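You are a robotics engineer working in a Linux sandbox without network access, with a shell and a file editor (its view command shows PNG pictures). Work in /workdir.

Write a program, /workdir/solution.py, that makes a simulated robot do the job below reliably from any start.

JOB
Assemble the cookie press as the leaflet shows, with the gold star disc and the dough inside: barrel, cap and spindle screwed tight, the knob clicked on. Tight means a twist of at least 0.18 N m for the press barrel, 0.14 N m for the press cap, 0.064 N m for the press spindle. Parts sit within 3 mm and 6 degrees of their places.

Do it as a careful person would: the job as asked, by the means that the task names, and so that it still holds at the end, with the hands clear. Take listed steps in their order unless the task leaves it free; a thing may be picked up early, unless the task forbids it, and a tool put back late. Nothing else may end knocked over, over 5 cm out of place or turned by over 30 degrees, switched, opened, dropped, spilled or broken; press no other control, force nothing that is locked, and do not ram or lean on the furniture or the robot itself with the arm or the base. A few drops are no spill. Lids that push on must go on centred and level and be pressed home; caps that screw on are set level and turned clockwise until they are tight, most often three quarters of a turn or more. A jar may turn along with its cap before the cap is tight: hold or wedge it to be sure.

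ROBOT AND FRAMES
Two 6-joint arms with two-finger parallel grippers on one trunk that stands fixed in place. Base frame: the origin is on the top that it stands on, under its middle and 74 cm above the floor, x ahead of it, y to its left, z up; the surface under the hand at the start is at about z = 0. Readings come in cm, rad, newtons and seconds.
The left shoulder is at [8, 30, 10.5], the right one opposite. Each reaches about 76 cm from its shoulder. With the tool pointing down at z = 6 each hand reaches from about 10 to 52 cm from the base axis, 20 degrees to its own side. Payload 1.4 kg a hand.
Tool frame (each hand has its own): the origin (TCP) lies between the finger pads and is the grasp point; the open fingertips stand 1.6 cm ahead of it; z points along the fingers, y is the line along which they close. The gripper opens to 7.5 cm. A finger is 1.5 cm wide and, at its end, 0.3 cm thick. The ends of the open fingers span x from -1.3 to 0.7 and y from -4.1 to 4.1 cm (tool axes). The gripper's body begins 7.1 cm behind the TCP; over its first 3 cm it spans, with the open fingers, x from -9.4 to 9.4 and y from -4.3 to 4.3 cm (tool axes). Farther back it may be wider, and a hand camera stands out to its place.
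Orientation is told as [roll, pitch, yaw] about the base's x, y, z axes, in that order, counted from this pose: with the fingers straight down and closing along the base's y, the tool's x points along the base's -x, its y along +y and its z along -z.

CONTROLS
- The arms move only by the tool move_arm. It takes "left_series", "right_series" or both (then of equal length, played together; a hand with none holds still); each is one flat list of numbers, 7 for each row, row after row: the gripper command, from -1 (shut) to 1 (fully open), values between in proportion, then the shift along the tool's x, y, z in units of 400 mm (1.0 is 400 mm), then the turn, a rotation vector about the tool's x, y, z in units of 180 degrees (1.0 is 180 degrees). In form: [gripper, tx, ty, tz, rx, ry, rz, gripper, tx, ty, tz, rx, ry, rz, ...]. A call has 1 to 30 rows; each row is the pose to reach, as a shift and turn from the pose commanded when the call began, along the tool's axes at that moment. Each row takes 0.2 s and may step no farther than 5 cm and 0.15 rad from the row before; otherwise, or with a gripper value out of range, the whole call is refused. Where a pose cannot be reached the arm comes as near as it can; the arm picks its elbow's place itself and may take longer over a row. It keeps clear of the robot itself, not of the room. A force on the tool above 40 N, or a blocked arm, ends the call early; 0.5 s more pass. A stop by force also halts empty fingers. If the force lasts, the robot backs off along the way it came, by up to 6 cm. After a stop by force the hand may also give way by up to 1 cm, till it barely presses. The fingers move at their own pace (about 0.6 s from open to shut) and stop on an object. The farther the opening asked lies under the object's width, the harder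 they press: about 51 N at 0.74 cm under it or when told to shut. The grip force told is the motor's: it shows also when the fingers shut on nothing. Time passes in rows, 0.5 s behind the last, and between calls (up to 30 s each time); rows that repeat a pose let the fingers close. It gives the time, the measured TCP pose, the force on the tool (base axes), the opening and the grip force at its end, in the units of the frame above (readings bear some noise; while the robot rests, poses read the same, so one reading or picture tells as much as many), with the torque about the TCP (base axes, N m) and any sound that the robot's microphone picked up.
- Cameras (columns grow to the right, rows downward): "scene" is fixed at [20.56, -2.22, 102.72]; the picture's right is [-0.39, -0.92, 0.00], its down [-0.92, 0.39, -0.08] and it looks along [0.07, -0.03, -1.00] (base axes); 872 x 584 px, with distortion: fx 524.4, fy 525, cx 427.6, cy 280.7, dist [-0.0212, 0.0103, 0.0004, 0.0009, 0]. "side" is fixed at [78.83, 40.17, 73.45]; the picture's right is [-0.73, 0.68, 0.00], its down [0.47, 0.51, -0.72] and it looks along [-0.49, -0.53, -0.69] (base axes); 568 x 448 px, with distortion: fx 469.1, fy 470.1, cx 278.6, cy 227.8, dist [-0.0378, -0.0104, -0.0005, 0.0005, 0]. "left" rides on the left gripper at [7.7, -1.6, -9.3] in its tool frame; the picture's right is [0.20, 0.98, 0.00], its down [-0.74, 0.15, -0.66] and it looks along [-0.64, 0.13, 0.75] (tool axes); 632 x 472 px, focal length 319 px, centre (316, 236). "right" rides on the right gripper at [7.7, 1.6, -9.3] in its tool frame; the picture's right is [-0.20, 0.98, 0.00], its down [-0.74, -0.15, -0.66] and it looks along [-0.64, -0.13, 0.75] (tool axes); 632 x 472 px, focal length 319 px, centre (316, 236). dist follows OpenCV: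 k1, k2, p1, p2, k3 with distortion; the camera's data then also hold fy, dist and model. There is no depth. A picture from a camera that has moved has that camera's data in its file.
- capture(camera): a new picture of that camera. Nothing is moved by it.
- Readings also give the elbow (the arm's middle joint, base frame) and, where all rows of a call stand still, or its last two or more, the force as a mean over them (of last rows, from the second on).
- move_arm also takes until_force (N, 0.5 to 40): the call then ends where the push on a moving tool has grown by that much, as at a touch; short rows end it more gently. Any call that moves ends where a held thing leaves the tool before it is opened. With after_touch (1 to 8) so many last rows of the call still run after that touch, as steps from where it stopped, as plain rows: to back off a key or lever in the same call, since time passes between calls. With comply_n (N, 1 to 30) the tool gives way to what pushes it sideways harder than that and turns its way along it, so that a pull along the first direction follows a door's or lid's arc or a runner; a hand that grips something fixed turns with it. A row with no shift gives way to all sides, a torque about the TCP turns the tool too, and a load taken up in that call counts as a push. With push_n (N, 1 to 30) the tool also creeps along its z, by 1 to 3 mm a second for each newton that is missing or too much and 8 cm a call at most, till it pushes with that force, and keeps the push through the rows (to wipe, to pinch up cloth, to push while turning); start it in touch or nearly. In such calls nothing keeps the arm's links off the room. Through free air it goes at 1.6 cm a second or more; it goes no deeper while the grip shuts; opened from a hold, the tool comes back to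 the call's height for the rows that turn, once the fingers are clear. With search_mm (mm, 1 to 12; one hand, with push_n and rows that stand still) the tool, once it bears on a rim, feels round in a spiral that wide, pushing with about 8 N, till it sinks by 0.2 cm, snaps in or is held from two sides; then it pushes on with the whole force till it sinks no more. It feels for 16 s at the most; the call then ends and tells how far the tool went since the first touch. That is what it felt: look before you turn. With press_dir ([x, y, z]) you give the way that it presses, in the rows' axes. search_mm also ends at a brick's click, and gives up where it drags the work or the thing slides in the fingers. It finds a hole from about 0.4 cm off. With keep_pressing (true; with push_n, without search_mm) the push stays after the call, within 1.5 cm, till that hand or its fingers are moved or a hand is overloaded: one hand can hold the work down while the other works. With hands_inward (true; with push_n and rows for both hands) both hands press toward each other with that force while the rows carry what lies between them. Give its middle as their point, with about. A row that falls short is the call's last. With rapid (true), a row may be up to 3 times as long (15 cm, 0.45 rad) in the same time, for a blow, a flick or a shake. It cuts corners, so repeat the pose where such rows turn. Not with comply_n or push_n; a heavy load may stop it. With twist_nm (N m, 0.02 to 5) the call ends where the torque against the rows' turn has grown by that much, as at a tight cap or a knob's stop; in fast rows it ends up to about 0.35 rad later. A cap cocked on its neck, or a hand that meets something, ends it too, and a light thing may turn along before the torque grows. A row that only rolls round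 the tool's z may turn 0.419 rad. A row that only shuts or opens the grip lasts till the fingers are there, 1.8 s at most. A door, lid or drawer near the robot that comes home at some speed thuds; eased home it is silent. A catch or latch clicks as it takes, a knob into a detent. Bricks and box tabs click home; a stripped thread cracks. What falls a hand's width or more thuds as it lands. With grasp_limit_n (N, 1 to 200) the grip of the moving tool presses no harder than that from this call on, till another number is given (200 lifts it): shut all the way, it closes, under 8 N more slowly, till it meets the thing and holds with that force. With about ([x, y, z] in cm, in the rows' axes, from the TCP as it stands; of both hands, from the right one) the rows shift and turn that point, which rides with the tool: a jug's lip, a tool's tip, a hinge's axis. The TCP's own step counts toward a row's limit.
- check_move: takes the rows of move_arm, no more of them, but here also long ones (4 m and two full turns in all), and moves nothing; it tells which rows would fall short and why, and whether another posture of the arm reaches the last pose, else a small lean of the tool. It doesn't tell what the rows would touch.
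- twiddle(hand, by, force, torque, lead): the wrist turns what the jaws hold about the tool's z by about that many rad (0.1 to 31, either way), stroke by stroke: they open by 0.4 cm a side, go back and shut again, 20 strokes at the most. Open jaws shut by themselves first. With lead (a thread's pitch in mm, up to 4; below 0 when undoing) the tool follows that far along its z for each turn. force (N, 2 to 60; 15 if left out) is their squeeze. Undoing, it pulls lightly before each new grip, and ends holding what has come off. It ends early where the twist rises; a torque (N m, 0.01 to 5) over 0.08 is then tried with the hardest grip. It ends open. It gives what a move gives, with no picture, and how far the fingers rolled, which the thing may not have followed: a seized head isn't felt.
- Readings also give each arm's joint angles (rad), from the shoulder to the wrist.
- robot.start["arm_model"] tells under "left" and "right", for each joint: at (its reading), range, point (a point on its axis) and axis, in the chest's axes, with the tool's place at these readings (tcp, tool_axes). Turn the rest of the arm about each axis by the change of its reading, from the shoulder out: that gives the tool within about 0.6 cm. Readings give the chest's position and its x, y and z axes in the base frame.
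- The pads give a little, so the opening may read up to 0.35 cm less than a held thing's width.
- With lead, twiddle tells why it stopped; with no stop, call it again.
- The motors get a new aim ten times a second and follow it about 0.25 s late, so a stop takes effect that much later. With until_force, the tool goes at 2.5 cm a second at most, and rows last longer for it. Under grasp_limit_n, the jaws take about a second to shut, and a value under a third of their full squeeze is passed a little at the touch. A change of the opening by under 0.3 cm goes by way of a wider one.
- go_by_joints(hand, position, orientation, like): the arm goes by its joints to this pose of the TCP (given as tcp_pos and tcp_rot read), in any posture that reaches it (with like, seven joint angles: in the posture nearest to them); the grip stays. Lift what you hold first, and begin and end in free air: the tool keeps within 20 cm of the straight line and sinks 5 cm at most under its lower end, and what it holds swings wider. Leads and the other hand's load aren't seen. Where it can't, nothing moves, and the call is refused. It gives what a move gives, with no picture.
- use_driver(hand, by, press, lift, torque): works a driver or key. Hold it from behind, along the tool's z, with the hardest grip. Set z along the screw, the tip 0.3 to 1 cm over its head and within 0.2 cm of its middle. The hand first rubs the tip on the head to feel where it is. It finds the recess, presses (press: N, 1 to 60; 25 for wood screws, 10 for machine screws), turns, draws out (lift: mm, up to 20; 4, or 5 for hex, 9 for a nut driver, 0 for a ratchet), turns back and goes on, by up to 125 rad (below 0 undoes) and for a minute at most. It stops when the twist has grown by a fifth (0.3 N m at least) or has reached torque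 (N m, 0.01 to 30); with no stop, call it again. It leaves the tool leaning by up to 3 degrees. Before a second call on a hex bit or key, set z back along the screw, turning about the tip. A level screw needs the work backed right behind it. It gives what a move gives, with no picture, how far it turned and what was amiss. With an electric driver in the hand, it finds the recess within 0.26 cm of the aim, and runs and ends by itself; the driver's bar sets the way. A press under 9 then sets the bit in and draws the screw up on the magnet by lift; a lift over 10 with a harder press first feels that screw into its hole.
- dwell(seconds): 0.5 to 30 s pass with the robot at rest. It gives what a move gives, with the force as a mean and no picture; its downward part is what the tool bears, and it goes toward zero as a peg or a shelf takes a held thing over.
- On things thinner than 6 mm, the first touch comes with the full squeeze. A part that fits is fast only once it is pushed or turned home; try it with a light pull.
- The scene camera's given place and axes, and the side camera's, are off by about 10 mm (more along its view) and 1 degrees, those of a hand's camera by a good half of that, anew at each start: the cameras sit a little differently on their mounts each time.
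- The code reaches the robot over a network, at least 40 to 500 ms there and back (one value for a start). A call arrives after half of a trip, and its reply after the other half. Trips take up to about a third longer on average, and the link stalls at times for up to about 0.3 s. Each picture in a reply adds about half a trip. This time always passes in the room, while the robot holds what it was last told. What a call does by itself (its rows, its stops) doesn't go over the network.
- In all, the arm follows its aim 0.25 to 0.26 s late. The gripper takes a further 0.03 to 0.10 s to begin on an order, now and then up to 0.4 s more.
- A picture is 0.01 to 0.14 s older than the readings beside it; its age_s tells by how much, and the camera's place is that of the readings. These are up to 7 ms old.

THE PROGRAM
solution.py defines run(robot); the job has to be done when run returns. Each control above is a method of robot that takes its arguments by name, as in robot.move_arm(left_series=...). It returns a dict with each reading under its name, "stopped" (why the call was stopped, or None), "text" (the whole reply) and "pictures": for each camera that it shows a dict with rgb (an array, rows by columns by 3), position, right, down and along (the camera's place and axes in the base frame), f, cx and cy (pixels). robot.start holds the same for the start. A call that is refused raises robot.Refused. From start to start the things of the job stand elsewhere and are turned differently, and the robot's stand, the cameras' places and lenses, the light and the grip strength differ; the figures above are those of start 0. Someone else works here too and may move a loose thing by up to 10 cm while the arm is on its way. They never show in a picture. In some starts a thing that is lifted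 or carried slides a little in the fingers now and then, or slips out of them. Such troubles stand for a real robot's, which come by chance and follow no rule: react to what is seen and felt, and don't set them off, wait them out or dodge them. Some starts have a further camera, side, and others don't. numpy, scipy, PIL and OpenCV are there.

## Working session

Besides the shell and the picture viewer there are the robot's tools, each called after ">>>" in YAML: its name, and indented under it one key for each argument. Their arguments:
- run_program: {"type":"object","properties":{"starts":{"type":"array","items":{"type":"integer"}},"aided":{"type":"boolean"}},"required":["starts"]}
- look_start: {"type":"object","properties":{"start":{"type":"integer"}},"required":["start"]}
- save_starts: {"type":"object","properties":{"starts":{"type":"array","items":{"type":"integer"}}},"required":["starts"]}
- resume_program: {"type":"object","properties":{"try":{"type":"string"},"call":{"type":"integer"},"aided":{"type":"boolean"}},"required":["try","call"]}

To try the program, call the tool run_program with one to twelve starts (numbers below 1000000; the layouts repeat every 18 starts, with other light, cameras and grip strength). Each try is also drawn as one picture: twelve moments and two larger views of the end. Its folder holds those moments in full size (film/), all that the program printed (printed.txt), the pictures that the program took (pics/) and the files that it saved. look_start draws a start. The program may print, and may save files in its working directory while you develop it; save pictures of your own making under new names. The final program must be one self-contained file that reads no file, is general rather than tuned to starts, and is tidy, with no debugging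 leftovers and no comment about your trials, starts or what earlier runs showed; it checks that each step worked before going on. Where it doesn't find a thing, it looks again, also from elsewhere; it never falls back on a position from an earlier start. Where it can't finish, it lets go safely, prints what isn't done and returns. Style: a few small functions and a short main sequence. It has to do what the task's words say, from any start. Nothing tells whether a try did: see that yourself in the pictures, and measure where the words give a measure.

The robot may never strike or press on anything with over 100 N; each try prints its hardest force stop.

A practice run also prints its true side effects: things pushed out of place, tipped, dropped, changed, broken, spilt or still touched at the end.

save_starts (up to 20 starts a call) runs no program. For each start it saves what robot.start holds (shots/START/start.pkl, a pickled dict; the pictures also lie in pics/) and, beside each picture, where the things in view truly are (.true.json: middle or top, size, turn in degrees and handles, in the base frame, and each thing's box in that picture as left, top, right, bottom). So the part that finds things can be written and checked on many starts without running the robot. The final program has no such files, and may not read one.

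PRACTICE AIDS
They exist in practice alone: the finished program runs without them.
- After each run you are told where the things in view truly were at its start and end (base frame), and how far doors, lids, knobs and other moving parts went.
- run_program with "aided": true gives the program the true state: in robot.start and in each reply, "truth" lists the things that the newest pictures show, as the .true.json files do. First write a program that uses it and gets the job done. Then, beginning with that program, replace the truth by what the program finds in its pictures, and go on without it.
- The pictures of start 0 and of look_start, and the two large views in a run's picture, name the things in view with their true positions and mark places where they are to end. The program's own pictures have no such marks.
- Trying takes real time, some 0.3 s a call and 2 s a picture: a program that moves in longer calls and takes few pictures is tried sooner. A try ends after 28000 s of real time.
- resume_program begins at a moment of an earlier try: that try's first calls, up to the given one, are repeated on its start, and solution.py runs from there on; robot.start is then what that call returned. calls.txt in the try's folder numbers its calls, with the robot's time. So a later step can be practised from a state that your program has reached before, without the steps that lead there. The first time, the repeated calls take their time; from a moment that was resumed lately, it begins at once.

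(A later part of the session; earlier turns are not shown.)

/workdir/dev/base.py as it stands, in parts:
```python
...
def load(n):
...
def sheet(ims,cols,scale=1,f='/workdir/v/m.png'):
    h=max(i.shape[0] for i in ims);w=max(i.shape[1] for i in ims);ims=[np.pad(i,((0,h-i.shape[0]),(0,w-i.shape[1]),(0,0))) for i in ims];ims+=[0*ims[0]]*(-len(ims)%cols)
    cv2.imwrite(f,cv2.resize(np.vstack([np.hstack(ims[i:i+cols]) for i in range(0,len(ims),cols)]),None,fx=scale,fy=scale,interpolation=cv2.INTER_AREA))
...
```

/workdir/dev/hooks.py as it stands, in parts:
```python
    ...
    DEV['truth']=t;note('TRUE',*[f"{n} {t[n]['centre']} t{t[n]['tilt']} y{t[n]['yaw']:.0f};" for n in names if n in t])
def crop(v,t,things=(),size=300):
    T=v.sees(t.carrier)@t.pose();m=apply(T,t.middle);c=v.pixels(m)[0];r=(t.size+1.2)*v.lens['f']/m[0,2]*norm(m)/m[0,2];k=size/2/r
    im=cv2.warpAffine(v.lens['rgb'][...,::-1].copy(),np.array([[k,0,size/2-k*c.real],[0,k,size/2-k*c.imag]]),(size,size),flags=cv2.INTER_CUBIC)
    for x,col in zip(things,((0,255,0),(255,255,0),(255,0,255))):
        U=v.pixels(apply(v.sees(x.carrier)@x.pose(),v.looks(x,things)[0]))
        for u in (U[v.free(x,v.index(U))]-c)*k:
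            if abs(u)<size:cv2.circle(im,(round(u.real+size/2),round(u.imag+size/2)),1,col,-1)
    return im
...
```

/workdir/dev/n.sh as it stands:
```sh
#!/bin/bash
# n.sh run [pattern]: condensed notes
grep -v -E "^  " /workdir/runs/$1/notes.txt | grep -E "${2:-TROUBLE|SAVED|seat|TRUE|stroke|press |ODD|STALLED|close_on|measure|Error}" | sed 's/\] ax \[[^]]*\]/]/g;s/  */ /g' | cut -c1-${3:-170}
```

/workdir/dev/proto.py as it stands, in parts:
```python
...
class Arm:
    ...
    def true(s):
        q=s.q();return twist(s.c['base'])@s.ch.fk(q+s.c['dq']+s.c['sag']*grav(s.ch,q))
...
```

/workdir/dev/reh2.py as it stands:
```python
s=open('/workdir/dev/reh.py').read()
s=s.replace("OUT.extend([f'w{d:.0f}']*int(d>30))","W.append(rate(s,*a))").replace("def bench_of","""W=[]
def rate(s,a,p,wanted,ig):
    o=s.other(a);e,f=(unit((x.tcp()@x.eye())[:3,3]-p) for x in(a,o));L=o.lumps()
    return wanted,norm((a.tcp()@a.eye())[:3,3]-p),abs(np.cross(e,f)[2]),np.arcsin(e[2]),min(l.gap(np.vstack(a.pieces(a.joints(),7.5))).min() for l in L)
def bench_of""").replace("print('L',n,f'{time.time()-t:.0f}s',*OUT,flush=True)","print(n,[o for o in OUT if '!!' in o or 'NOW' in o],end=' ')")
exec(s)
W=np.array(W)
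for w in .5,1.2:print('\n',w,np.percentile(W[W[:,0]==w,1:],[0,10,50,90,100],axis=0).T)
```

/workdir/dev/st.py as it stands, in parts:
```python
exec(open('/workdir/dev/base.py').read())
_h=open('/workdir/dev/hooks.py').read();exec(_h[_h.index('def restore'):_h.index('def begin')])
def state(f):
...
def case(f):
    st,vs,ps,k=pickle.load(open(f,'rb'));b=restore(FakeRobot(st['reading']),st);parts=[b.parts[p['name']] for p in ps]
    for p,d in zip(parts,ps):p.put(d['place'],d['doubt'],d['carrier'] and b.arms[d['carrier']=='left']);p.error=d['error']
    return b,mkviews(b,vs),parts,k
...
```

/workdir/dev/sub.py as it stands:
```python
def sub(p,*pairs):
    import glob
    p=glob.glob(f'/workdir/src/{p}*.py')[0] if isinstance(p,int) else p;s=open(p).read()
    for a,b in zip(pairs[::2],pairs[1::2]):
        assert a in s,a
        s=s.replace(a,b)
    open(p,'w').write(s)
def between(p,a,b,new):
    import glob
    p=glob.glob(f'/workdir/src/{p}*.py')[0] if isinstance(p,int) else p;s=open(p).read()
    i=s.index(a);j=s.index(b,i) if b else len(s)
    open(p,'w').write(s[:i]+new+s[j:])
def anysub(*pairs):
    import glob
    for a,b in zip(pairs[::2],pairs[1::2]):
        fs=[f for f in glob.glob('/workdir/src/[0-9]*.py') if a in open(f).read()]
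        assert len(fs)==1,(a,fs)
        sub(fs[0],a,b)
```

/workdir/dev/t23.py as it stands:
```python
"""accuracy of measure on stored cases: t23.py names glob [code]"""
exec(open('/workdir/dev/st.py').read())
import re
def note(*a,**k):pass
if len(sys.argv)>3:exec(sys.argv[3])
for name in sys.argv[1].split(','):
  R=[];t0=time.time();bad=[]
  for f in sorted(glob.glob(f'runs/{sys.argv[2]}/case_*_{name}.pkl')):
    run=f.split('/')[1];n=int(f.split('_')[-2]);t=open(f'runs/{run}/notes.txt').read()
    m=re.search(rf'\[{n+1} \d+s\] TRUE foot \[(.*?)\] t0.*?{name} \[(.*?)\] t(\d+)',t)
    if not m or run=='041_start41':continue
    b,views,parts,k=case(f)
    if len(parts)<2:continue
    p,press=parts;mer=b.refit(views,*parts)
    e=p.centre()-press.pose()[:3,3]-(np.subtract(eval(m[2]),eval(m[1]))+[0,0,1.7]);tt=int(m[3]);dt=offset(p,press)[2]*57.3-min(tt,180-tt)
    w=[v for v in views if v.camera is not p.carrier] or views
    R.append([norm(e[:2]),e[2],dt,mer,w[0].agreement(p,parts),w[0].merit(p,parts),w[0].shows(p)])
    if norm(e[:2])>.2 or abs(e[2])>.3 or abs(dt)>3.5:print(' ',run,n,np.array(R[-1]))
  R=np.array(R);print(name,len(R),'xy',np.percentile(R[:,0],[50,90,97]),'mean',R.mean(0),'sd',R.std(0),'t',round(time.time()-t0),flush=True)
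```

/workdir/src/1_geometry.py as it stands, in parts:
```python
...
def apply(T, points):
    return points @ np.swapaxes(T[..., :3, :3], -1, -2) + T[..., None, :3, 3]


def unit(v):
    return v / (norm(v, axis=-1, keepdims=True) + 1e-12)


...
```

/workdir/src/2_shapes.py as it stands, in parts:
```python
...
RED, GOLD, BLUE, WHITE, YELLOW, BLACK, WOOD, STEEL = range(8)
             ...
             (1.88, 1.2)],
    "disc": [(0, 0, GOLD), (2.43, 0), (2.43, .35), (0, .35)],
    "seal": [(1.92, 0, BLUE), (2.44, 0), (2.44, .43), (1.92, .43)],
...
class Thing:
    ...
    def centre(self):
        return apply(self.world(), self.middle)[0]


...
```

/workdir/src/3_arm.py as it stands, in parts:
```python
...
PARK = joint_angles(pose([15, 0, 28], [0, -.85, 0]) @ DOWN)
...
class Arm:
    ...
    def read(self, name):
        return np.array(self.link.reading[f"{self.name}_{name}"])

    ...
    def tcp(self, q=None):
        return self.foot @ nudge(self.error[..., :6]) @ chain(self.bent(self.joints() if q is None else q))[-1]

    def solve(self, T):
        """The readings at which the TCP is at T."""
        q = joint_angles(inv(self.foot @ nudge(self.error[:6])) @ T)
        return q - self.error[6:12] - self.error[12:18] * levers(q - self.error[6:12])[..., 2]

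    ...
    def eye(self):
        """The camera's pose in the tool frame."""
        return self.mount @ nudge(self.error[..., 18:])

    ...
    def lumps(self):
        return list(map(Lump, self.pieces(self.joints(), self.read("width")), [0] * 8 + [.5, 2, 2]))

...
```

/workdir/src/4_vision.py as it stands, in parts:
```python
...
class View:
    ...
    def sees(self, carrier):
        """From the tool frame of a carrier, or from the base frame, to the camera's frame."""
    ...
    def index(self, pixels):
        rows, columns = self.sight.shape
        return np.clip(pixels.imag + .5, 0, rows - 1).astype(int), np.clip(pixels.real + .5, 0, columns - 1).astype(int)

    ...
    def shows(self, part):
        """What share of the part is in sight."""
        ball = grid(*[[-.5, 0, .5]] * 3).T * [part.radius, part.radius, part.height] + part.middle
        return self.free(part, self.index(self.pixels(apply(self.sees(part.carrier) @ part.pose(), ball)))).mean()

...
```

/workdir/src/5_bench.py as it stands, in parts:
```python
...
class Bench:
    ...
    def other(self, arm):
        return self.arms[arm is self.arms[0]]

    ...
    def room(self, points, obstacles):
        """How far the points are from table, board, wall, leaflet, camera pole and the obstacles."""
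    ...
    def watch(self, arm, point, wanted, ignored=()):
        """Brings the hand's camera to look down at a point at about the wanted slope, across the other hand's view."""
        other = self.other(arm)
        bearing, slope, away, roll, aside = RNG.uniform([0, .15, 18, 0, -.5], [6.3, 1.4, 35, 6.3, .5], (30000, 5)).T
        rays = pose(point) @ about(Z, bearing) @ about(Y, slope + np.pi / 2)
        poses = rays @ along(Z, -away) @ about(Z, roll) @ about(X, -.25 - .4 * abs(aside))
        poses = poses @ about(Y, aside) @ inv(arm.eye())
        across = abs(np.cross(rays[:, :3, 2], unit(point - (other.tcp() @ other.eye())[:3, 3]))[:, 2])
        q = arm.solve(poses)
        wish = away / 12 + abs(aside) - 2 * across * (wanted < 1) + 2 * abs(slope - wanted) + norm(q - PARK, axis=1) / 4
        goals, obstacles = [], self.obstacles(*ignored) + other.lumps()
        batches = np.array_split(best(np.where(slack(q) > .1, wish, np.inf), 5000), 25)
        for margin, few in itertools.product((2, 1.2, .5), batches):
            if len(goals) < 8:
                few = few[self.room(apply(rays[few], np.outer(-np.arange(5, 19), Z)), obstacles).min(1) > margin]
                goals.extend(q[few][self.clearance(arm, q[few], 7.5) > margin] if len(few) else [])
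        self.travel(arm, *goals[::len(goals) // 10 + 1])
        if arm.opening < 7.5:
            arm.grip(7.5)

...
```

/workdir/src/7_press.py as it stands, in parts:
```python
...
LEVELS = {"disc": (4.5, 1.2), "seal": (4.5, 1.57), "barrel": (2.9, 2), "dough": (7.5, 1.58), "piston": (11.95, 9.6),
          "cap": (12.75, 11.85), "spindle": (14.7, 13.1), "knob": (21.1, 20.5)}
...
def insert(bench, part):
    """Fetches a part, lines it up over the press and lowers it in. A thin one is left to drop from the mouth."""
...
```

View /workdir/v/m.png

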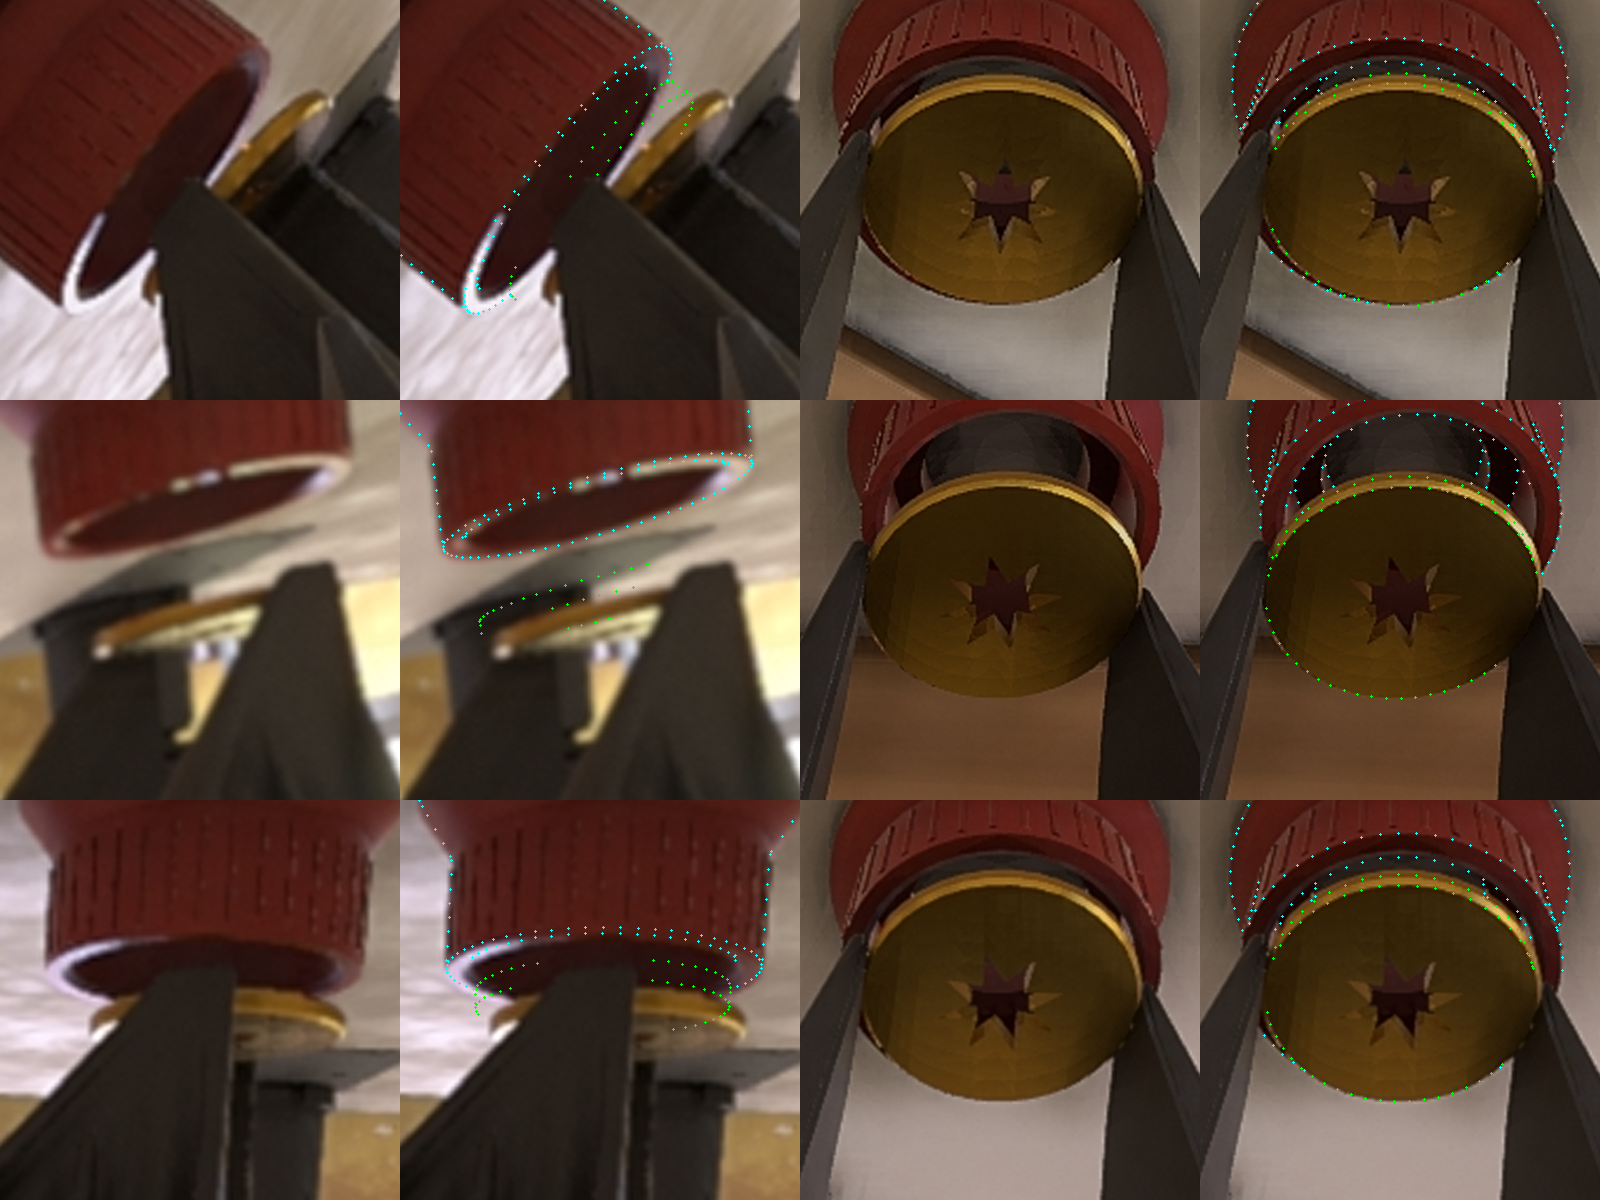

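```bash
cd /workdir && cp /tmp/5_old.py src/5_bench.py && python3 - <<'EOF'
import json,glob
T={t['name']:t for f in glob.glob(f'shots/0/pics/*.true.json') for t in json.load(open(f))['things']}
print({k:t['size'] for k,t in T.items()})
EOF
cat > dev/t34.py <<'EOF'
exec(open('/workdir/dev/st.py').read())
_h=open('/workdir/dev/hooks.py').read();exec(_h[_h.index('def crop'):_h.index('_refit=')])
ims=[]
for f in sorted(glob.glob('runs/04[12]*/case_*_disc.pkl')):
    b,views,parts,k=case(f)
    if len(parts)<2 or len(views)<2:continue
    p=parts[0];w=[v for v in views if v.camera is not p.carrier][0]
    if w.shows(p)>.8:
        g=cv2.Laplacian(w.rgb[...,1],-1).std()/norm(apply(w.sees(None),p.centre()))
        ims.append((g,f.split('/')[1],crop(w,p,(),600)))
seen={}
for g,r,im in sorted(ims,key=lambda a:-a[0]):seen.setdefault(r,im)
sheet(list(seen.values())[:4],2)
EOF
python3 dev/t34.py
```

```text
{'press foot ring': [7.4, 7.4, 3.4], 'star disc': [4.9, 4.9, 0.4], 'sealing ring': [4.9, 4.9, 0.4], 'dough roll': [3.7, 3.7, 8.0], 'press piston': [4.2, 4.2, 3.1], 'press barrel': [5.0, 5.0, 11.0], 'press cap': [5.9, 5.9, 3.0], 'press spindle': [2.3, 2.3, 8.5], 'press knob': [3.8, 3.8, 2.8], 'slit disc': [4.9, 4.9, 0.4], 'cookie press board': [72.0, 32.0, 4.2], 'leaflet': [42.0, 19.3, 26.5]}
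```

View /workdir/v/m.png

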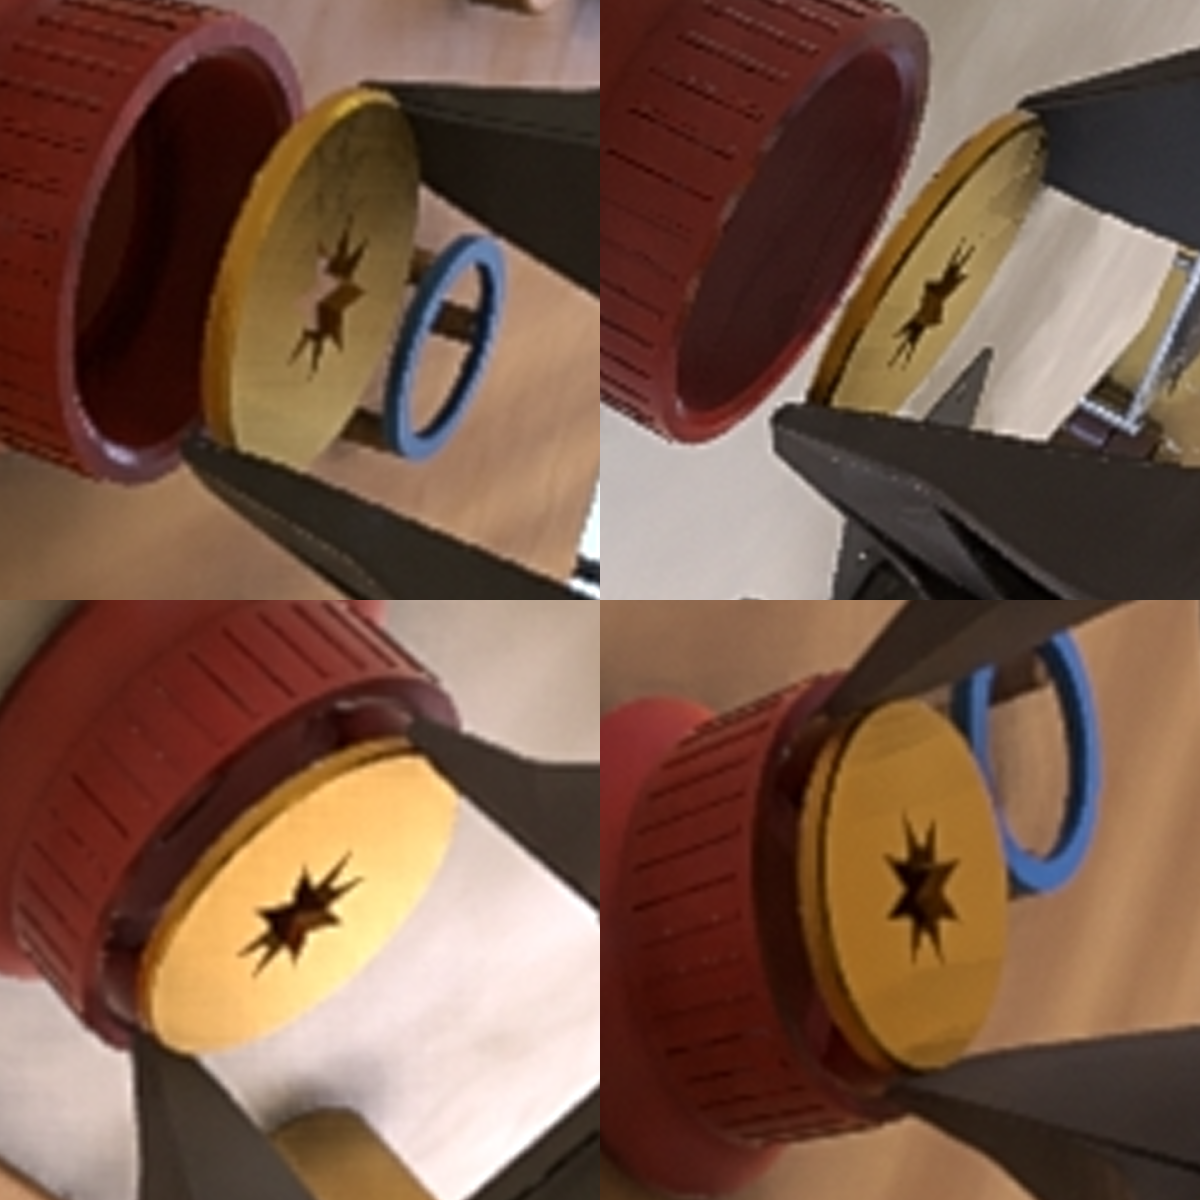

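```bash
cd /workdir && t() { python3 dev/t23.py disc '04*' "PROFILES['disc']=[(0,0,GOLD),$1]" | tail -n 7; echo "^ $1"; }; (t "(2.36,0),(2.43,.08),(2.43,.25),(2.35,.36),(0,.36)"; t "(2.37,0),(2.37,.35),(0,.35)") > v/r1.txt & (t "(2.33,0),(2.43,.1),(2.43,.21),(2.32,.36),(0,.36)";  t "(2.41,0),(2.41,.2),(2.33,.35),(0,.35)") > v/r2.txt; wait; cat v/r1.txt v/r2.txt
```

```text
  040_start30 113 [ 0.14 -0.32 -0.67  0.55  0.26  0.07  0.07]
  040_start30 119 [ 0.3  -0.42 -3.01  0.42  0.19 -0.01  0.22]
  040_start30 131 [ 0.21 -0.33 -2.56  0.49  0.29  0.07  0.26]
  040_start31 152 [ 0.12 -0.04 -4.37  0.87  0.32  0.24  0.37]
  042_start45 134 [ 0.23 -0.29  2.27  0.45  0.39  0.2   0.56]
disc 68 xy [0.07 0.12 0.21] mean [ 0.08 -0.03 -0.05  0.6   0.6   0.36  0.44] sd [0.05 0.1  0.94 0.12 0.14 0.18 0.27] t 98
^ (2.36,0),(2.43,.08),(2.43,.25),(2.35,.36),(0,.36)
  040_start30 113 [ 0.17 -0.31 -0.86  0.63  0.36  0.11  0.11]
  040_start30 119 [ 0.36 -0.48 -3.73  0.41  0.19 -0.03  0.26]
  040_start30 126 [ 0.19 -0.31 -1.83  0.57  0.39  0.16  0.19]
  042_start45 134 [ 0.23 -0.27  1.29  0.48  0.26  0.19  0.56]
  042_start47 111 [ 0.17 -0.31  0.19  0.56  0.35  0.08  0.15]
disc 68 xy [0.07 0.14 0.2 ] mean [ 0.08 -0.05 -0.09  0.64  0.56  0.37  0.45] sd [0.06 0.11 0.98 0.13 0.12 0.19 0.28] t 90
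^ (2.37,0),(2.37,.35),(0,.35)
  040_start30 113 [ 0.12 -0.31 -0.17  0.57  0.26  0.04  0.07]
  040_start30 119 [ 0.28 -0.38 -2.21  0.43  0.24  0.06  0.3 ]
disc 68 xy [0.07 0.13 0.16] mean [ 0.08 -0.03  0.42  0.6   0.58  0.36  0.44] sd [0.04 0.09 0.92 0.12 0.12 0.18 0.27] t 100
^ (2.33,0),(2.43,.1),(2.43,.21),(2.32,.36),(0,.36)
  040_start30 113 [ 0.15 -0.3  -0.3   0.58  0.28  0.07  0.07]
  040_start30 119 [ 0.28 -0.38 -3.27  0.48  0.26  0.07  0.3 ]
  040_start30 126 [ 0.25 -0.36 -2.97  0.51  0.28  0.09  0.26]
  042_start45 134 [ 0.2  -0.28  2.63  0.47  0.31  0.2   0.48]
  042_start47 118 [ 0.19 -0.34  3.47  0.42  0.34  0.01  0.19]
disc 68 xy [0.07 0.13 0.2 ] mean [ 0.08 -0.02  0.1   0.6   0.61  0.36  0.44] sd [0.05 0.11 1.   0.13 0.14 0.19 0.27] t 91
^ (2.41,0),(2.41,.2),(2.33,.35),(0,.35)
```

```bash
cd /workdir && python3 - <<'EOF'
import sys;sys.path.insert(0,'/workdir/dev')
from sub import *
anysub('''    "disc": [(0, 0, GOLD), (2.43, 0), (2.43, .35), (0, .35)],''','''    "disc": [(0, 0, GOLD), (2.35, 0), (2.43, .09), (2.43, .22), (2.33, .36), (0, .36)],''')
sub('dev/t23.py','w[0].shows(p)])','w[0].shows(p),abs(np.degrees(np.arctan2(*inv(w[0].sees(p.carrier))[1::-1,3])))])',
"flush=True)","flush=True)\n  for a in range(0,180,30):\n    r=R[(R[:,-1]>=a)&(R[:,-1]<a+30)]\n    if len(r):print('   bearing',a,len(r),r.mean(0),'max',r[:,0].max().round(2))")
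EOF
python3 dev/t23.py disc,seal,cap,knob '04*' > v/r1.txt 2>&1 & python3 dev/t23.py piston,spindle,barrel '04[12]*' > v/r2.txt 2>&1; wait; cat v/r1.txt v/r2.txt
```

```text
  040_start30 113 [ 0.13 -0.31 -0.41  0.56  0.27  0.04  0.07 70.47]
  040_start30 119 [ 0.29 -0.39 -2.56  0.44  0.18 -0.01  0.26 71.09]
disc 68 xy [0.07 0.12 0.17] mean [ 0.08 -0.02  0.25  0.6   0.6   0.36  0.44 94.98] sd [ 0.04  0.1   0.83  0.12  0.13  0.19  0.27 40.7 ] t 94
   bearing 0 4 [ 0.06 -0.01  0.08  0.5   0.63  0.55  0.93 22.45] max 0.1
   bearing 30 13 [ 0.07  0.03  0.33  0.53  0.67  0.36  0.57 52.37] max 0.13
   bearing 60 21 [ 0.09 -0.05 -0.19  0.68  0.53  0.26  0.22 79.86] max 0.29
   bearing 90 9 [  0.07   0.01   0.56   0.63   0.6    0.32   0.15 104.65] max 0.12
   bearing 120 14 [  0.07  -0.07   0.76   0.55   0.57   0.31   0.46 136.04] max 0.19
   bearing 150 7 [  0.07  -0.01   0.09   0.64   0.74   0.71   0.91 166.34] max 0.12
seal 61 xy [0.06 0.09 0.13] mean [  0.06  -0.    -0.01   0.73   0.55   0.33   0.45 107.85] sd [ 0.03  0.06  0.43  0.13  0.11  0.13  0.27 37.45] t 92
   bearing 0 3 [ 0.07 -0.01  0.23  0.68  0.58  0.66  1.    5.56] max 0.08
   bearing 30 5 [ 0.07  0.01  0.17  0.59  0.54  0.31  0.52 57.51] max 0.09
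   bearing 60 11 [ 0.04 -0.02  0.04  0.82  0.61  0.36  0.3  79.39] max 0.1
   bearing 90 11 [  0.05  -0.    -0.02   0.88   0.62   0.3    0.12 101.16] max 0.09
   bearing 120 31 [  0.07   0.01  -0.08   0.67   0.51   0.3    0.55 138.34] max 0.14
  040_start31 632 [ 0.22  0.03  0.18  0.36  0.72  0.67  0.48 51.24]
  041_start49 562 [ 0.26 -0.1  -0.9   0.51  0.7   0.64  0.59 91.75]
cap 82 xy [0.06 0.12 0.13] mean [  0.06   0.08   0.02   0.84   0.62   0.68   0.56 104.34] sd [ 0.04  0.04  0.37  0.2   0.08  0.22  0.2  47.7 ] t 151
   bearing 0 11 [ 0.07  0.06  0.14  0.72  0.63  0.92  0.88 17.08] max 0.13
   bearing 30 10 [ 0.08  0.06  0.01  0.5   0.65  0.91  0.66 36.65] max 0.22
   bearing 90 6 [ 0.1   0.07 -0.19  0.88  0.71  0.59  0.37 98.49] max 0.26
   bearing 120 51 [  0.06   0.09  -0.     0.93   0.61   0.6    0.49 133.42] max 0.14
   bearing 150 4 [  0.05   0.1    0.2    0.79   0.5    0.61   0.78 151.58] max 0.07
  040_start29 1081 [  0.12   0.04   3.52   0.65   0.52   0.34   0.19 113.45]
  040_start29 1093 [  0.12   0.    -4.72   0.7    0.51   0.28   0.15 112.24]
  040_start29 1099 [  0.09  -0.02  -3.66   0.79   0.51   0.3    0.11 113.35]
  040_start33 1051 [  0.12  -0.01  -4.93   0.75   0.55   0.37   0.19 110.57]
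  041_start39 1057 [  0.24   0.06  -4.72   0.81   0.38   0.27   0.33 115.86]
  041_start43 968 [  0.16   0.01  -3.53   0.54   0.42   0.24   0.52 135.81]
  041_start44 1010 [  0.03   0.01  -5.05   0.8    0.26   0.19   0.22 129.24]
  041_start44 1016 [  0.07  -0.05  -4.46   0.69   0.28   0.14   0.33 132.05]
  041_start49 1039 [  0.07   0.09  -4.54   0.88   0.48   0.25   0.19 108.29]
  041_start49 1045 [  0.1    0.09  -3.53   0.87   0.5    0.32   0.19 108.21]
  042_start38 1030 [  0.14  -0.    -3.76   0.83   0.45   0.39   0.26 110.39]
  042_start40 1016 [  0.24   0.01  -5.06   0.57   0.35   0.53   0.67 144.99]
  042_start40 1022 [  0.21   0.    -4.82   0.63   0.22   0.42   0.7  147.22]
  042_start40 1030 [  0.14  -0.01  -4.6    0.63   0.39   0.53   0.7  147.46]
  042_start40 1036 [  0.15   0.06  -3.96   0.64   0.42   0.51   0.7  148.65]
  042_start42 973 [  0.04  -0.02   5.78   0.59   0.6    0.55   0.63 142.05]
  042_start42 979 [  0.06   0.03  -4.7    0.56   0.58   0.46   0.59 142.13]
  042_start42 985 [  0.06  -0.03  -5.59   0.55   0.54   0.41   0.56 142.67]
  042_start45 1079 [  0.1    0.01  -4.49   1.06   0.58   0.43   0.22 106.23]
  042_start45 1084 [  0.05  -0.05  -4.53   1.1    0.54   0.44   0.22 109.4 ]
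  042_start45 1099 [  0.07  -0.03  -3.94   1.07   0.58   0.38   0.22 109.56]
  042_start45 1104 [  0.11  -0.07  -4.79   1.06   0.63   0.43   0.22 109.96]
  042_start45 1110 [  0.09  -0.04  -5.52   1.05   0.57   0.36   0.22 110.73]
  042_start45 1118 [  0.09  -0.03  -5.85   1.05   0.61   0.4    0.22 110.34]
  042_start45 1124 [  0.06  -0.05  -5.54   1.02   0.54   0.36   0.22 112.62]
  042_start46 1024 [  0.13  -0.02  -4.01   0.76   0.45   0.29   0.44 130.73]
  042_start55 1044 [  0.04   0.05  -3.52   0.63   0.58   0.49   0.3  108.7 ]
  042_start59 1052 [  0.07   0.    -3.77   0.39   0.47   0.37   0.3  105.2 ]
knob 83 xy [0.09 0.15 0.2 ] mean [  0.1   -0.01  -1.93   0.77   0.47   0.31   0.3  120.9 ] sd [ 0.05  0.04  2.42  0.16  0.09  0.11  0.16 12.12] t 139
   bearing 90 47 [  0.1    0.    -2.14   0.81   0.5    0.33   0.21 111.64] max 0.24
   bearing 120 36 [  0.1   -0.02  -1.64   0.72   0.42   0.3    0.42 132.98] max 0.24
piston 52 xy [0.06 0.12 0.16] mean [  0.07   0.09  -0.36   0.68   0.49   0.45   0.53 106.74] sd [ 0.04  0.05  0.96  0.18  0.08  0.16  0.05 14.91] t 87
   bearing 60 4 [ 0.04  0.08  0.    0.49  0.45  0.31  0.56 87.58] max 0.07
   bearing 90 39 [  0.07   0.08  -0.34   0.68   0.51   0.51   0.54 102.13] max 0.16
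   bearing 120 9 [  0.1    0.11  -0.64   0.75   0.43   0.27   0.49 135.25] max 0.17
  041_start37 745 [ 0.42  0.17  0.05  1.02  0.28  0.27  0.67 72.59]
  042_start40 695 [ 0.24  0.11 -0.33  0.83  0.69  0.57  0.7  92.74]
  042_start55 764 [  0.21   0.17   0.54   0.78   0.6    0.55   0.67 104.78]
spindle 42 xy [0.07 0.18 0.23] mean [ 0.09  0.04  0.06  0.85  0.54  0.5   0.64 96.13] sd [ 0.07  0.08  0.6   0.15  0.11  0.1   0.1  36.04] t 93
   bearing 30 10 [ 0.09 -0.04 -0.02  1.01  0.56  0.48  0.51 37.67] max 0.16
   bearing 60 3 [ 0.23  0.11 -0.01  0.94  0.46  0.54  0.69 83.15] max 0.42
   bearing 90 16 [  0.1    0.08  -0.13   0.78   0.59   0.55   0.68 106.26] max 0.24
   bearing 120 13 [  0.06   0.03   0.35   0.78   0.49   0.45   0.67 131.61] max 0.09
barrel 46 xy [0.09 0.14 0.17] mean [  0.1   -0.01  -0.46   0.81   0.59   0.58   0.67 118.53] sd [ 0.04  0.04  0.53  0.13  0.12  0.15  0.09 33.72] t 87
   bearing 0 4 [ 0.07 -0.04 -0.02  0.82  0.51  0.69  0.67 23.41] max 0.1
   bearing 90 12 [  0.12   0.01  -0.66   0.71   0.55   0.54   0.59 104.68] max 0.18
   bearing 120 27 [  0.09  -0.02  -0.4    0.85   0.62   0.57   0.71 133.79] max 0.2
   bearing 150 3 [  0.11  -0.06  -0.77   0.85   0.58   0.59   0.67 163.45] max 0.14
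```

```bash
cd /workdir && python3 - <<'EOF'
import sys;sys.path.insert(0,'/workdir/dev')
from sub import *
anysub("np.outer(-np.arange(5, 19), Z)","np.outer(-np.arange(3, 19), Z)")
sub('dev/reh2.py',"return wanted,","return list(LEVELS).index(ig[0].name),abs(np.degrees(np.arctan2(*(inv(o.tcp())@a.tcp()@a.eye())[1::-1,3]))),",
"for w in .5,1.2:print('\\n',w,np.percentile(W[W[:,0]==w,1:],[0,10,50,90,100],axis=0).T)","for w in range(8):print('\\n',list(LEVELS)[w],W[W[:,0]==w,1].round(),*np.percentile(W[W[:,0]==w,2:],[0,50,100],axis=0).T,end='')")
EOF
python3 dev/reh2.py 0 3 5 11 13 15 > v/r1.txt 2>&1 & python3 dev/reh2.py 1 2 4 8 12 16 > v/r2.txt 2>&1; wait; cat v/r1.txt; echo; cat v/r2.txt
```

```text
0 [] 3 ['NOWATCH'] 5 [] 11 [] 13 [] 15 [] 
 disc [ 38. 163. 133.  39. 155.  46.] [22.1  24.34 34.22] [0.12 0.25 0.56] [0.23 0.38 0.91] [0.92 1.93 4.23]
 seal [ 32. 168.  40. 168. 144. 135.] [19.84 24.47 27.94] [0.13 0.23 0.3 ] [0.19 0.47 1.23] [1.63 2.11 2.72]
 barrel [140. 148.  15. 147.  92.  16. 152. 142.  89. 167. 143. 149.] [18.76 20.07 25.2 ] [0.06 0.35 0.87] [0.16 0.5  0.72] [1.74 2.84 4.91]
 dough [ 91. 144.  91. 113.  96. 121.] [18.04 20.07 21.37] [0.38 0.56 0.86] [0.36 0.49 0.52] [2.32 2.77 3.24]
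 piston [131. 113. 113. 100. 106. 145.] [18.1  18.66 19.42] [0.43 0.63 0.71] [0.29 0.35 0.47] [2.14 2.52 5.35]
 cap [172. 152. 144. 151.  12. 125. 165. 141. 109. 145. 164. 158.] [18.19 19.9  23.49] [0.05 0.35 0.73] [0.23 0.46 0.55] [2.86 3.49 4.42]
 spindle [ 33. 163. 124. 140.  99. 119. 154. 159.  99. 120.  18. 147.] [18.19 19.33 21.24] [0.1  0.6  0.91] [0.39 0.49 0.59] [2.13 2.95 5.4 ]
 knob [124. 172. 122. 136. 122. 149.] [18.28 19.09 21.53] [0.22 0.67 0.77] [0.15 0.21 0.32] [1.7  2.74 6.25]
1 [] 2 [] 4 [] 8 [] 12 [] 16 [] 
 disc [179. 138.  36.  34.   8.  58.] [20.96 23.9  32.54] [0.03 0.18 0.52] [0.3  0.55 0.74] [1.3  2.01 2.92]
 seal [179. 137.  40. 154.  30. 178.] [18.76 26.04 30.86] [0.07 0.22 0.53] [0.27 0.5  0.99] [1.51 2.1  3.07]
 barrel [104. 123. 109. 127. 150.  50. 155. 179. 125. 143. 111.  46.] [18.69 21.51 26.81] [0.1  0.36 0.71] [0.17 0.51 0.79] [1.66 3.27 5.24]
 dough [ 91. 117. 104. 106. 130.  96.] [18.43 20.02 21.13] [0.47 0.55 0.58] [0.38 0.49 0.52] [2.28 2.8  3.5 ]
 piston [ 98. 110. 123. 137. 122.  95.] [18.55 19.56 25.21] [0.56 0.6  0.83] [0.24 0.35 0.41] [2.23 2.91 3.2 ]
 cap [ 28. 167.  10. 136. 155.  55. 162. 179. 158. 150. 162. 139.] [18.04 20.58 30.14] [0.08 0.34 0.62] [0.24 0.44 0.81] [1.3  3.81 4.87]
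 spindle [103. 141. 103. 119.  95. 146.  28. 129. 144. 134.  74. 153.] [18.04 18.62 22.19] [0.18 0.7  0.86] [0.29 0.49 0.54] [2.11 2.75 5.3 ]
 knob [124. 129. 137. 134. 130. 132.] [18.53 19.52 24.75] [0.65 0.69 0.77] [0.15 0.21 0.32] [3.01 3.77 5.65]
```

```bash
cd /workdir && python3 - <<'EOF'
import sys;sys.path.insert(0,'/workdir/dev')
from sub import *
anysub("np.outer(-np.arange(3, 19), Z)","np.outer(-np.arange(5, 19), Z)")
between(5,"        across = abs(np.cross(","        goals, obstacles =",'''        q, sight = arm.solve(poses), rays[:, :3, 2]
        across = norm(np.cross(sight, unit(point - (other.tcp() @ other.eye())[:3, 3])) * [.7, .7, 1], axis=1)
        wish = away / 12 + abs(aside) + 2 * abs(slope - wanted) + norm(q - PARK, axis=1) / 4
        wish -= 2 * across * (wanted < 1) + np.minimum(self.room(point - 3 * sight, other.lumps()), 1.7)
''')
EOF
python3 dev/reh2.py 0 3 5 11 13 15 > v/r1.txt 2>&1 & python3 dev/reh2.py 1 2 4 8 12 16 > v/r2.txt 2>&1; wait; cat v/r1.txt; echo; cat v/r2.txt
```

```text
0 [] 3 ['NOWATCH'] 5 [] 11 [] 13 [] 15 [] 
 disc [ 37. 163. 149.  92. 149.  55.] [21.18 26.99 29.41] [0.18 0.37 0.55] [0.15 0.19 0.64] [0.92 2.4  2.8 ]
 seal [114. 168. 143. 166. 144. 142.] [18.27 29.12 33.86] [0.22 0.25 0.48] [0.16 0.31 0.49] [1.63 2.3  3.95]
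 barrel [140. 159.  15. 147.  92. 136. 173. 142. 113. 167. 155. 148.] [18.93 20.36 22.16] [0.07 0.35 0.87] [0.16 0.52 0.63] [2.29 4.09 6.44]
 dough [ 91. 144.  91. 120.  96. 137.] [18.04 19.16 21.37] [0.38 0.53 0.86] [0.49 0.5  0.53] [2.32 3.12 4.15]
 piston [131. 112. 125. 123. 123. 154.] [18.18 18.72 20.11] [0.35 0.59 0.64] [0.41 0.49 0.52] [2.39 2.93 4.59]
 cap [172. 176. 144. 179.  12. 132. 146. 126. 114. 145. 164. 158.] [18.59 19.42 23.49] [0.02 0.31 0.65] [0.42 0.49 0.56] [2.18 3.21 4.42]
 spindle [  4. 163. 124. 129. 111. 119. 154. 159.  99. 111.   0. 153.] [18.19 19.02 20.91] [0.06 0.56 0.91] [0.43 0.5  0.54] [2.17 2.93 4.69]
 knob [132. 172. 131. 168. 130. 149.] [18.14 18.86 19.78] [0.22 0.59 0.71] [0.27 0.38 0.56] [1.7  2.54 3.41]
1 [] 2 [] 4 [] 8 [] 12 [] 16 [] 
 disc [174. 142.  45.  32.  48.  43.] [22.11 28.39 31.88] [0.14 0.26 0.49] [0.24 0.54 0.78] [1.97 2.74 3.46]
 seal [179. 141.  45. 170.  15. 178.] [20.03 26.87 30.74] [0.07 0.19 0.5 ] [0.27 0.52 0.88] [2.06 2.38 3.07]
 barrel [120. 135. 109. 134. 150.  53. 173. 135. 177. 142. 111.  42.] [18.27 21.17 25.82] [0.01 0.42 0.62] [0.21 0.45 0.62] [2.15 3.7  4.47]
 dough [ 91. 117. 135. 144. 130. 108.] [18.15 18.66 20.91] [0.38 0.5  0.57] [0.38 0.5  0.55] [2.28 3.41 4.74]
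 piston [132. 134. 166. 140. 154. 108.] [18.41 19.02 20.3 ] [0.23 0.51 0.77] [0.45 0.52 0.56] [2.32 3.02 3.95]
 cap [ 38. 167.  48. 136. 150.  50. 163. 179. 157. 148. 156. 139.] [18.07 19.41 26.35] [0.08 0.34 0.62] [0.37 0.49 0.53] [2.47 3.53 4.87]
 spindle [103. 141. 103. 119.  95. 166.  28. 129. 144. 134.  89. 153.] [18.04 18.78 22.19] [0.18 0.67 0.86] [0.42 0.5  0.55] [2.11 2.67 4.57]
 knob [136. 125. 145. 137. 118. 131.] [18.03 19.58 20.68] [0.58 0.69 0.8 ] [0.32 0.39 0.47] [2.15 2.37 2.67]
```

```bash
cd /workdir && sed -i 's/itertools.product((2, 1.2, .5), batches)/itertools.product((1.6, .9, .4), batches)/' src/5_bench.py && (python3 dev/reh.py 3 3 3 & python3 dev/reh2.py 1 2 4 8 12 16 > v/r2.txt 2>&1; wait); head -3 v/r2.txt
```

```text
L 3 43s |foot r-0/0.5 s.56 [ 21. -12.] |disc l10/1.4 s.31 w30 |seal l10/1.4 s.31 |barr r95/4.4 s.18 r-50/2.9 s.15 r-0/-25.0 r-0/0.0 l80/3.2 |doug r25/1.8 s.43 |pist r15/1.5 s.30 |cap r15/3.0 s.27 r-0/-25.0 r10/0.0 l80/3.5 |spin r65/4.2 s.39 r20/-3.5 l30/0.0 r70/3.7 |knob l35/1.6 s.27
L 3 51s |foot r-0/0.5 s.57 [ 21. -12.] |disc l10/1.4 s.31 |seal l10/1.4 s.31 |barr r95/4.3 s.18 r-50/2.5 s.15 r-0/-25.0 r-0/0.0 l80/3.2 |doug r25/1.8 s.43 |pist r15/1.5 s.31 |cap r15/2.9 s.27 r-0/-25.0 r10/0.0 l80/3.5 |spin r65/4.1 s.39 r20/-3.5 l30/0.0 r70/3.7 |knob l35/1.6 s.27
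L 3 45s |foot r-0/0.6 s.57 [ 21. -12.] |disc l10/1.4 s.31 w32 |seal l10/1.4 s.31 |barr r95/4.3 s.18 r-50/2.6 s.15 r-0/-25.0 r-0/0.0 l80/3.2 |doug r25/1.8 s.43 |pist r15/1.5 s.30 |cap r15/2.9 s.27 r-0/-25.0 r10/0.0 l80/3.5 |spin r65/4.2 s.39 r20/-3.5 l30/0.0 r70/3.7 |knob l35/1.7 s.28
1 [] 2 [] 4 [] 8 [] 12 [] 16 [] 
 disc [170. 177.  48.  55.  47.  46.] [21.9  24.53 30.34] [0.06 0.28 0.32] [0.46 0.54 0.74] [1.94 2.64 3.51]
 seal [175. 141.  45. 170.  30. 178.] [18.76 26.87 30.74] [0.02 0.21 0.5 ] [0.27 0.52 0.99] [2.06 2.25 2.55]
```

```bash
cd /workdir && python3 dev/t22.py runs/041_start37/case_0745_spindle.pkl runs/042_start40/case_0695_spindle.pkl runs/042_start45/case_1118_knob.pkl; sh dev/n.sh 042_start45 'TROUBLE|SAVED|TRUE|measure|close_on|ODD|width|press ' 150 | sed -n '/SAVED spindle_down/,$p' | head -50
```

```text
fits [0.46 1.02 0.37 0.81 0.36 0.79]
[array([-0., -0., -0.,  0., -0.,  0.]), array([-0.47, -0.28,  0.28,  0.03, -0.36,  0.06])] [[ 1.   -0.   -0.09]
 [-3.84 -0.01  1.4 ]]
fits [0.49 0.83 0.46 0.82 0.47 0.82]
[array([-0.18, -0.3 , -0.16, -0.08, -0.21, -0.05]), array([0., 0., 0., 0., 0., 0.])] [[-1.   -0.01  0.09]
 [ 6.54  0.06  0.29]]
fits [0.58 1.05 0.53 1.03 0.55 1.03]
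[array([ 0.4 , -0.1 , -0.03, -0.11,  0.11,  0.1 ]), array([-0.81, -0.04, -1.66,  0.39, -0.19, -0.59])] [[-0.68 -0.02 -0.73]
 [ 1.38  0.05  1.96]]
[997 1985s] SAVED spindle_down
[997 1986s] close_on foot right 0 lean 30.00 h 6.50 [20.9 1.75 10.8 ]
[1005 1997s] width 2.19 miss [-0.12 0.05 0.04] bias [-1.82 -2.99 1.95 0.03 2.51 2.19]
[1006 2000s] ODD {'stopped': 'stopped in row 9 (right hand): the held thing left the tool; the commanded pose is now the measured one'}
[1006 2000s] TROUBLE spindle the right arm was stopped: stopped in row 9 (right hand): the held thing left the tool; the commanded pose is now the mea
[1014 2007s] SAVED spindle1
[1015 2008s] SAVED spindle_down
[1015 2009s] close_on foot right 0 lean 30.00 h 6.50 [20.81 1.98 10.8 ]
[1022 2019s] width 2.18 miss [ 0.08 0.02 -0.01] bias [ 0.27 -1.96 -0.17 -0.84 -0.26 -1.35]
[1023 2023s] close_on foot left 2.89 lean 70.00 h 2.40 [22.08 -0.62 11.39]
[1033 2055s] width 5.86 miss [-0.1 0. 0.03] bias [ 2.46 -2.06 -0.95 -1.69 -4.86 -0.95]
[1041 2073s] ODD {'stopped': 'stopped in row 4 (right hand): the torque grew by the amount asked; the commanded pose is now the measured one'}
[1043 2076s] TRUE foot [21.4, 1.0, 2.5] t14 y-121; cap [22.8, -1.5, 13.8] t14 y-116; spindle [23.3, -2.4, 17.7] t14 y131;
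[1060 2103s] SAVED knob0
[1060 2104s] close_on knob right 1.50 lean 35.00 h 1.70 [ 36.08 -13.94 2.62]
[1070 2120s] width 3.68 miss [ 0.01 -0.03 -0. ] bias [-1.17 -1.29 -2.03 0.3 0.79 1.3 ]
[1079 2138s] measure [ 0.51 22.79 0.01]
[1080 2141s] TRUE foot [21.2, 1.4, 1.7] t0 y-120; knob [21.7, 1.6, 24.2] t5 y31;
[1084 2149s] measure [ 0.13 22.02 0.01]
[1085 2152s] TRUE foot [21.2, 1.4, 1.7] t0 y-120; knob [21.1, 1.5, 23.5] t5 y32;
[1091 2167s] measure [ 0.15 21.95 0.06]
[1092 2169s] TRUE foot [21.2, 1.4, 1.7] t0 y-120; knob [21.2, 1.3, 23.4] t2 y36;
[1099 2187s] measure [ 0.14 22.04 0. ]
[1100 2189s] TRUE foot [21.2, 1.4, 1.7] t0 y-120; knob [21.3, 1.3, 23.5] t5 y36;
[1104 2196s] measure [ 0.05 22.01 0. ]
[1105 2198s] TRUE foot [21.2, 1.4, 1.7] t0 y-120; knob [21.2, 1.4, 23.5] t5 y36;
[1110 2208s] measure [ 0.15 21.54 0.01]
[1111 2210s] TRUE foot [21.2, 1.4, 1.7] t0 y-120; knob [21.3, 1.4, 23.0] t6 y35;
[1118 2227s] measure [ 0.09 22.05 0. ]
[1119 2230s] TRUE foot [21.2, 1.4, 1.7] t0 y-120; knob [21.2, 1.3, 23.5] t6 y37;
[1124 2241s] measure [ 0.15 20.93 0.01]
[1125 2244s] TRUE foot [21.2, 1.4, 1.7] t0 y-120; knob [21.1, 1.3, 22.4] t6 y37;
[1126 2248s] ODD {'heard': 'snap'}
[1126 2248s] press 7 [0. 1.7 7.5] [-0.13 -0.18 -0.57]
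[1138 2267s] TRUE foot [21.2, 1.4, 1.7] t0 y-120; knob [21.2, 1.4, 21.9] t0 y37;
[1139 2268s] TRUE foot [21.2, 1.4, 1.7] t0 y-120; cap [21.2, 1.4, 13.3] t0 y-115; slit disc [29.8, 21.7, 2.8] t0 y-90; knob [21.2, 1.4, 21.9] t0 y37; 
```

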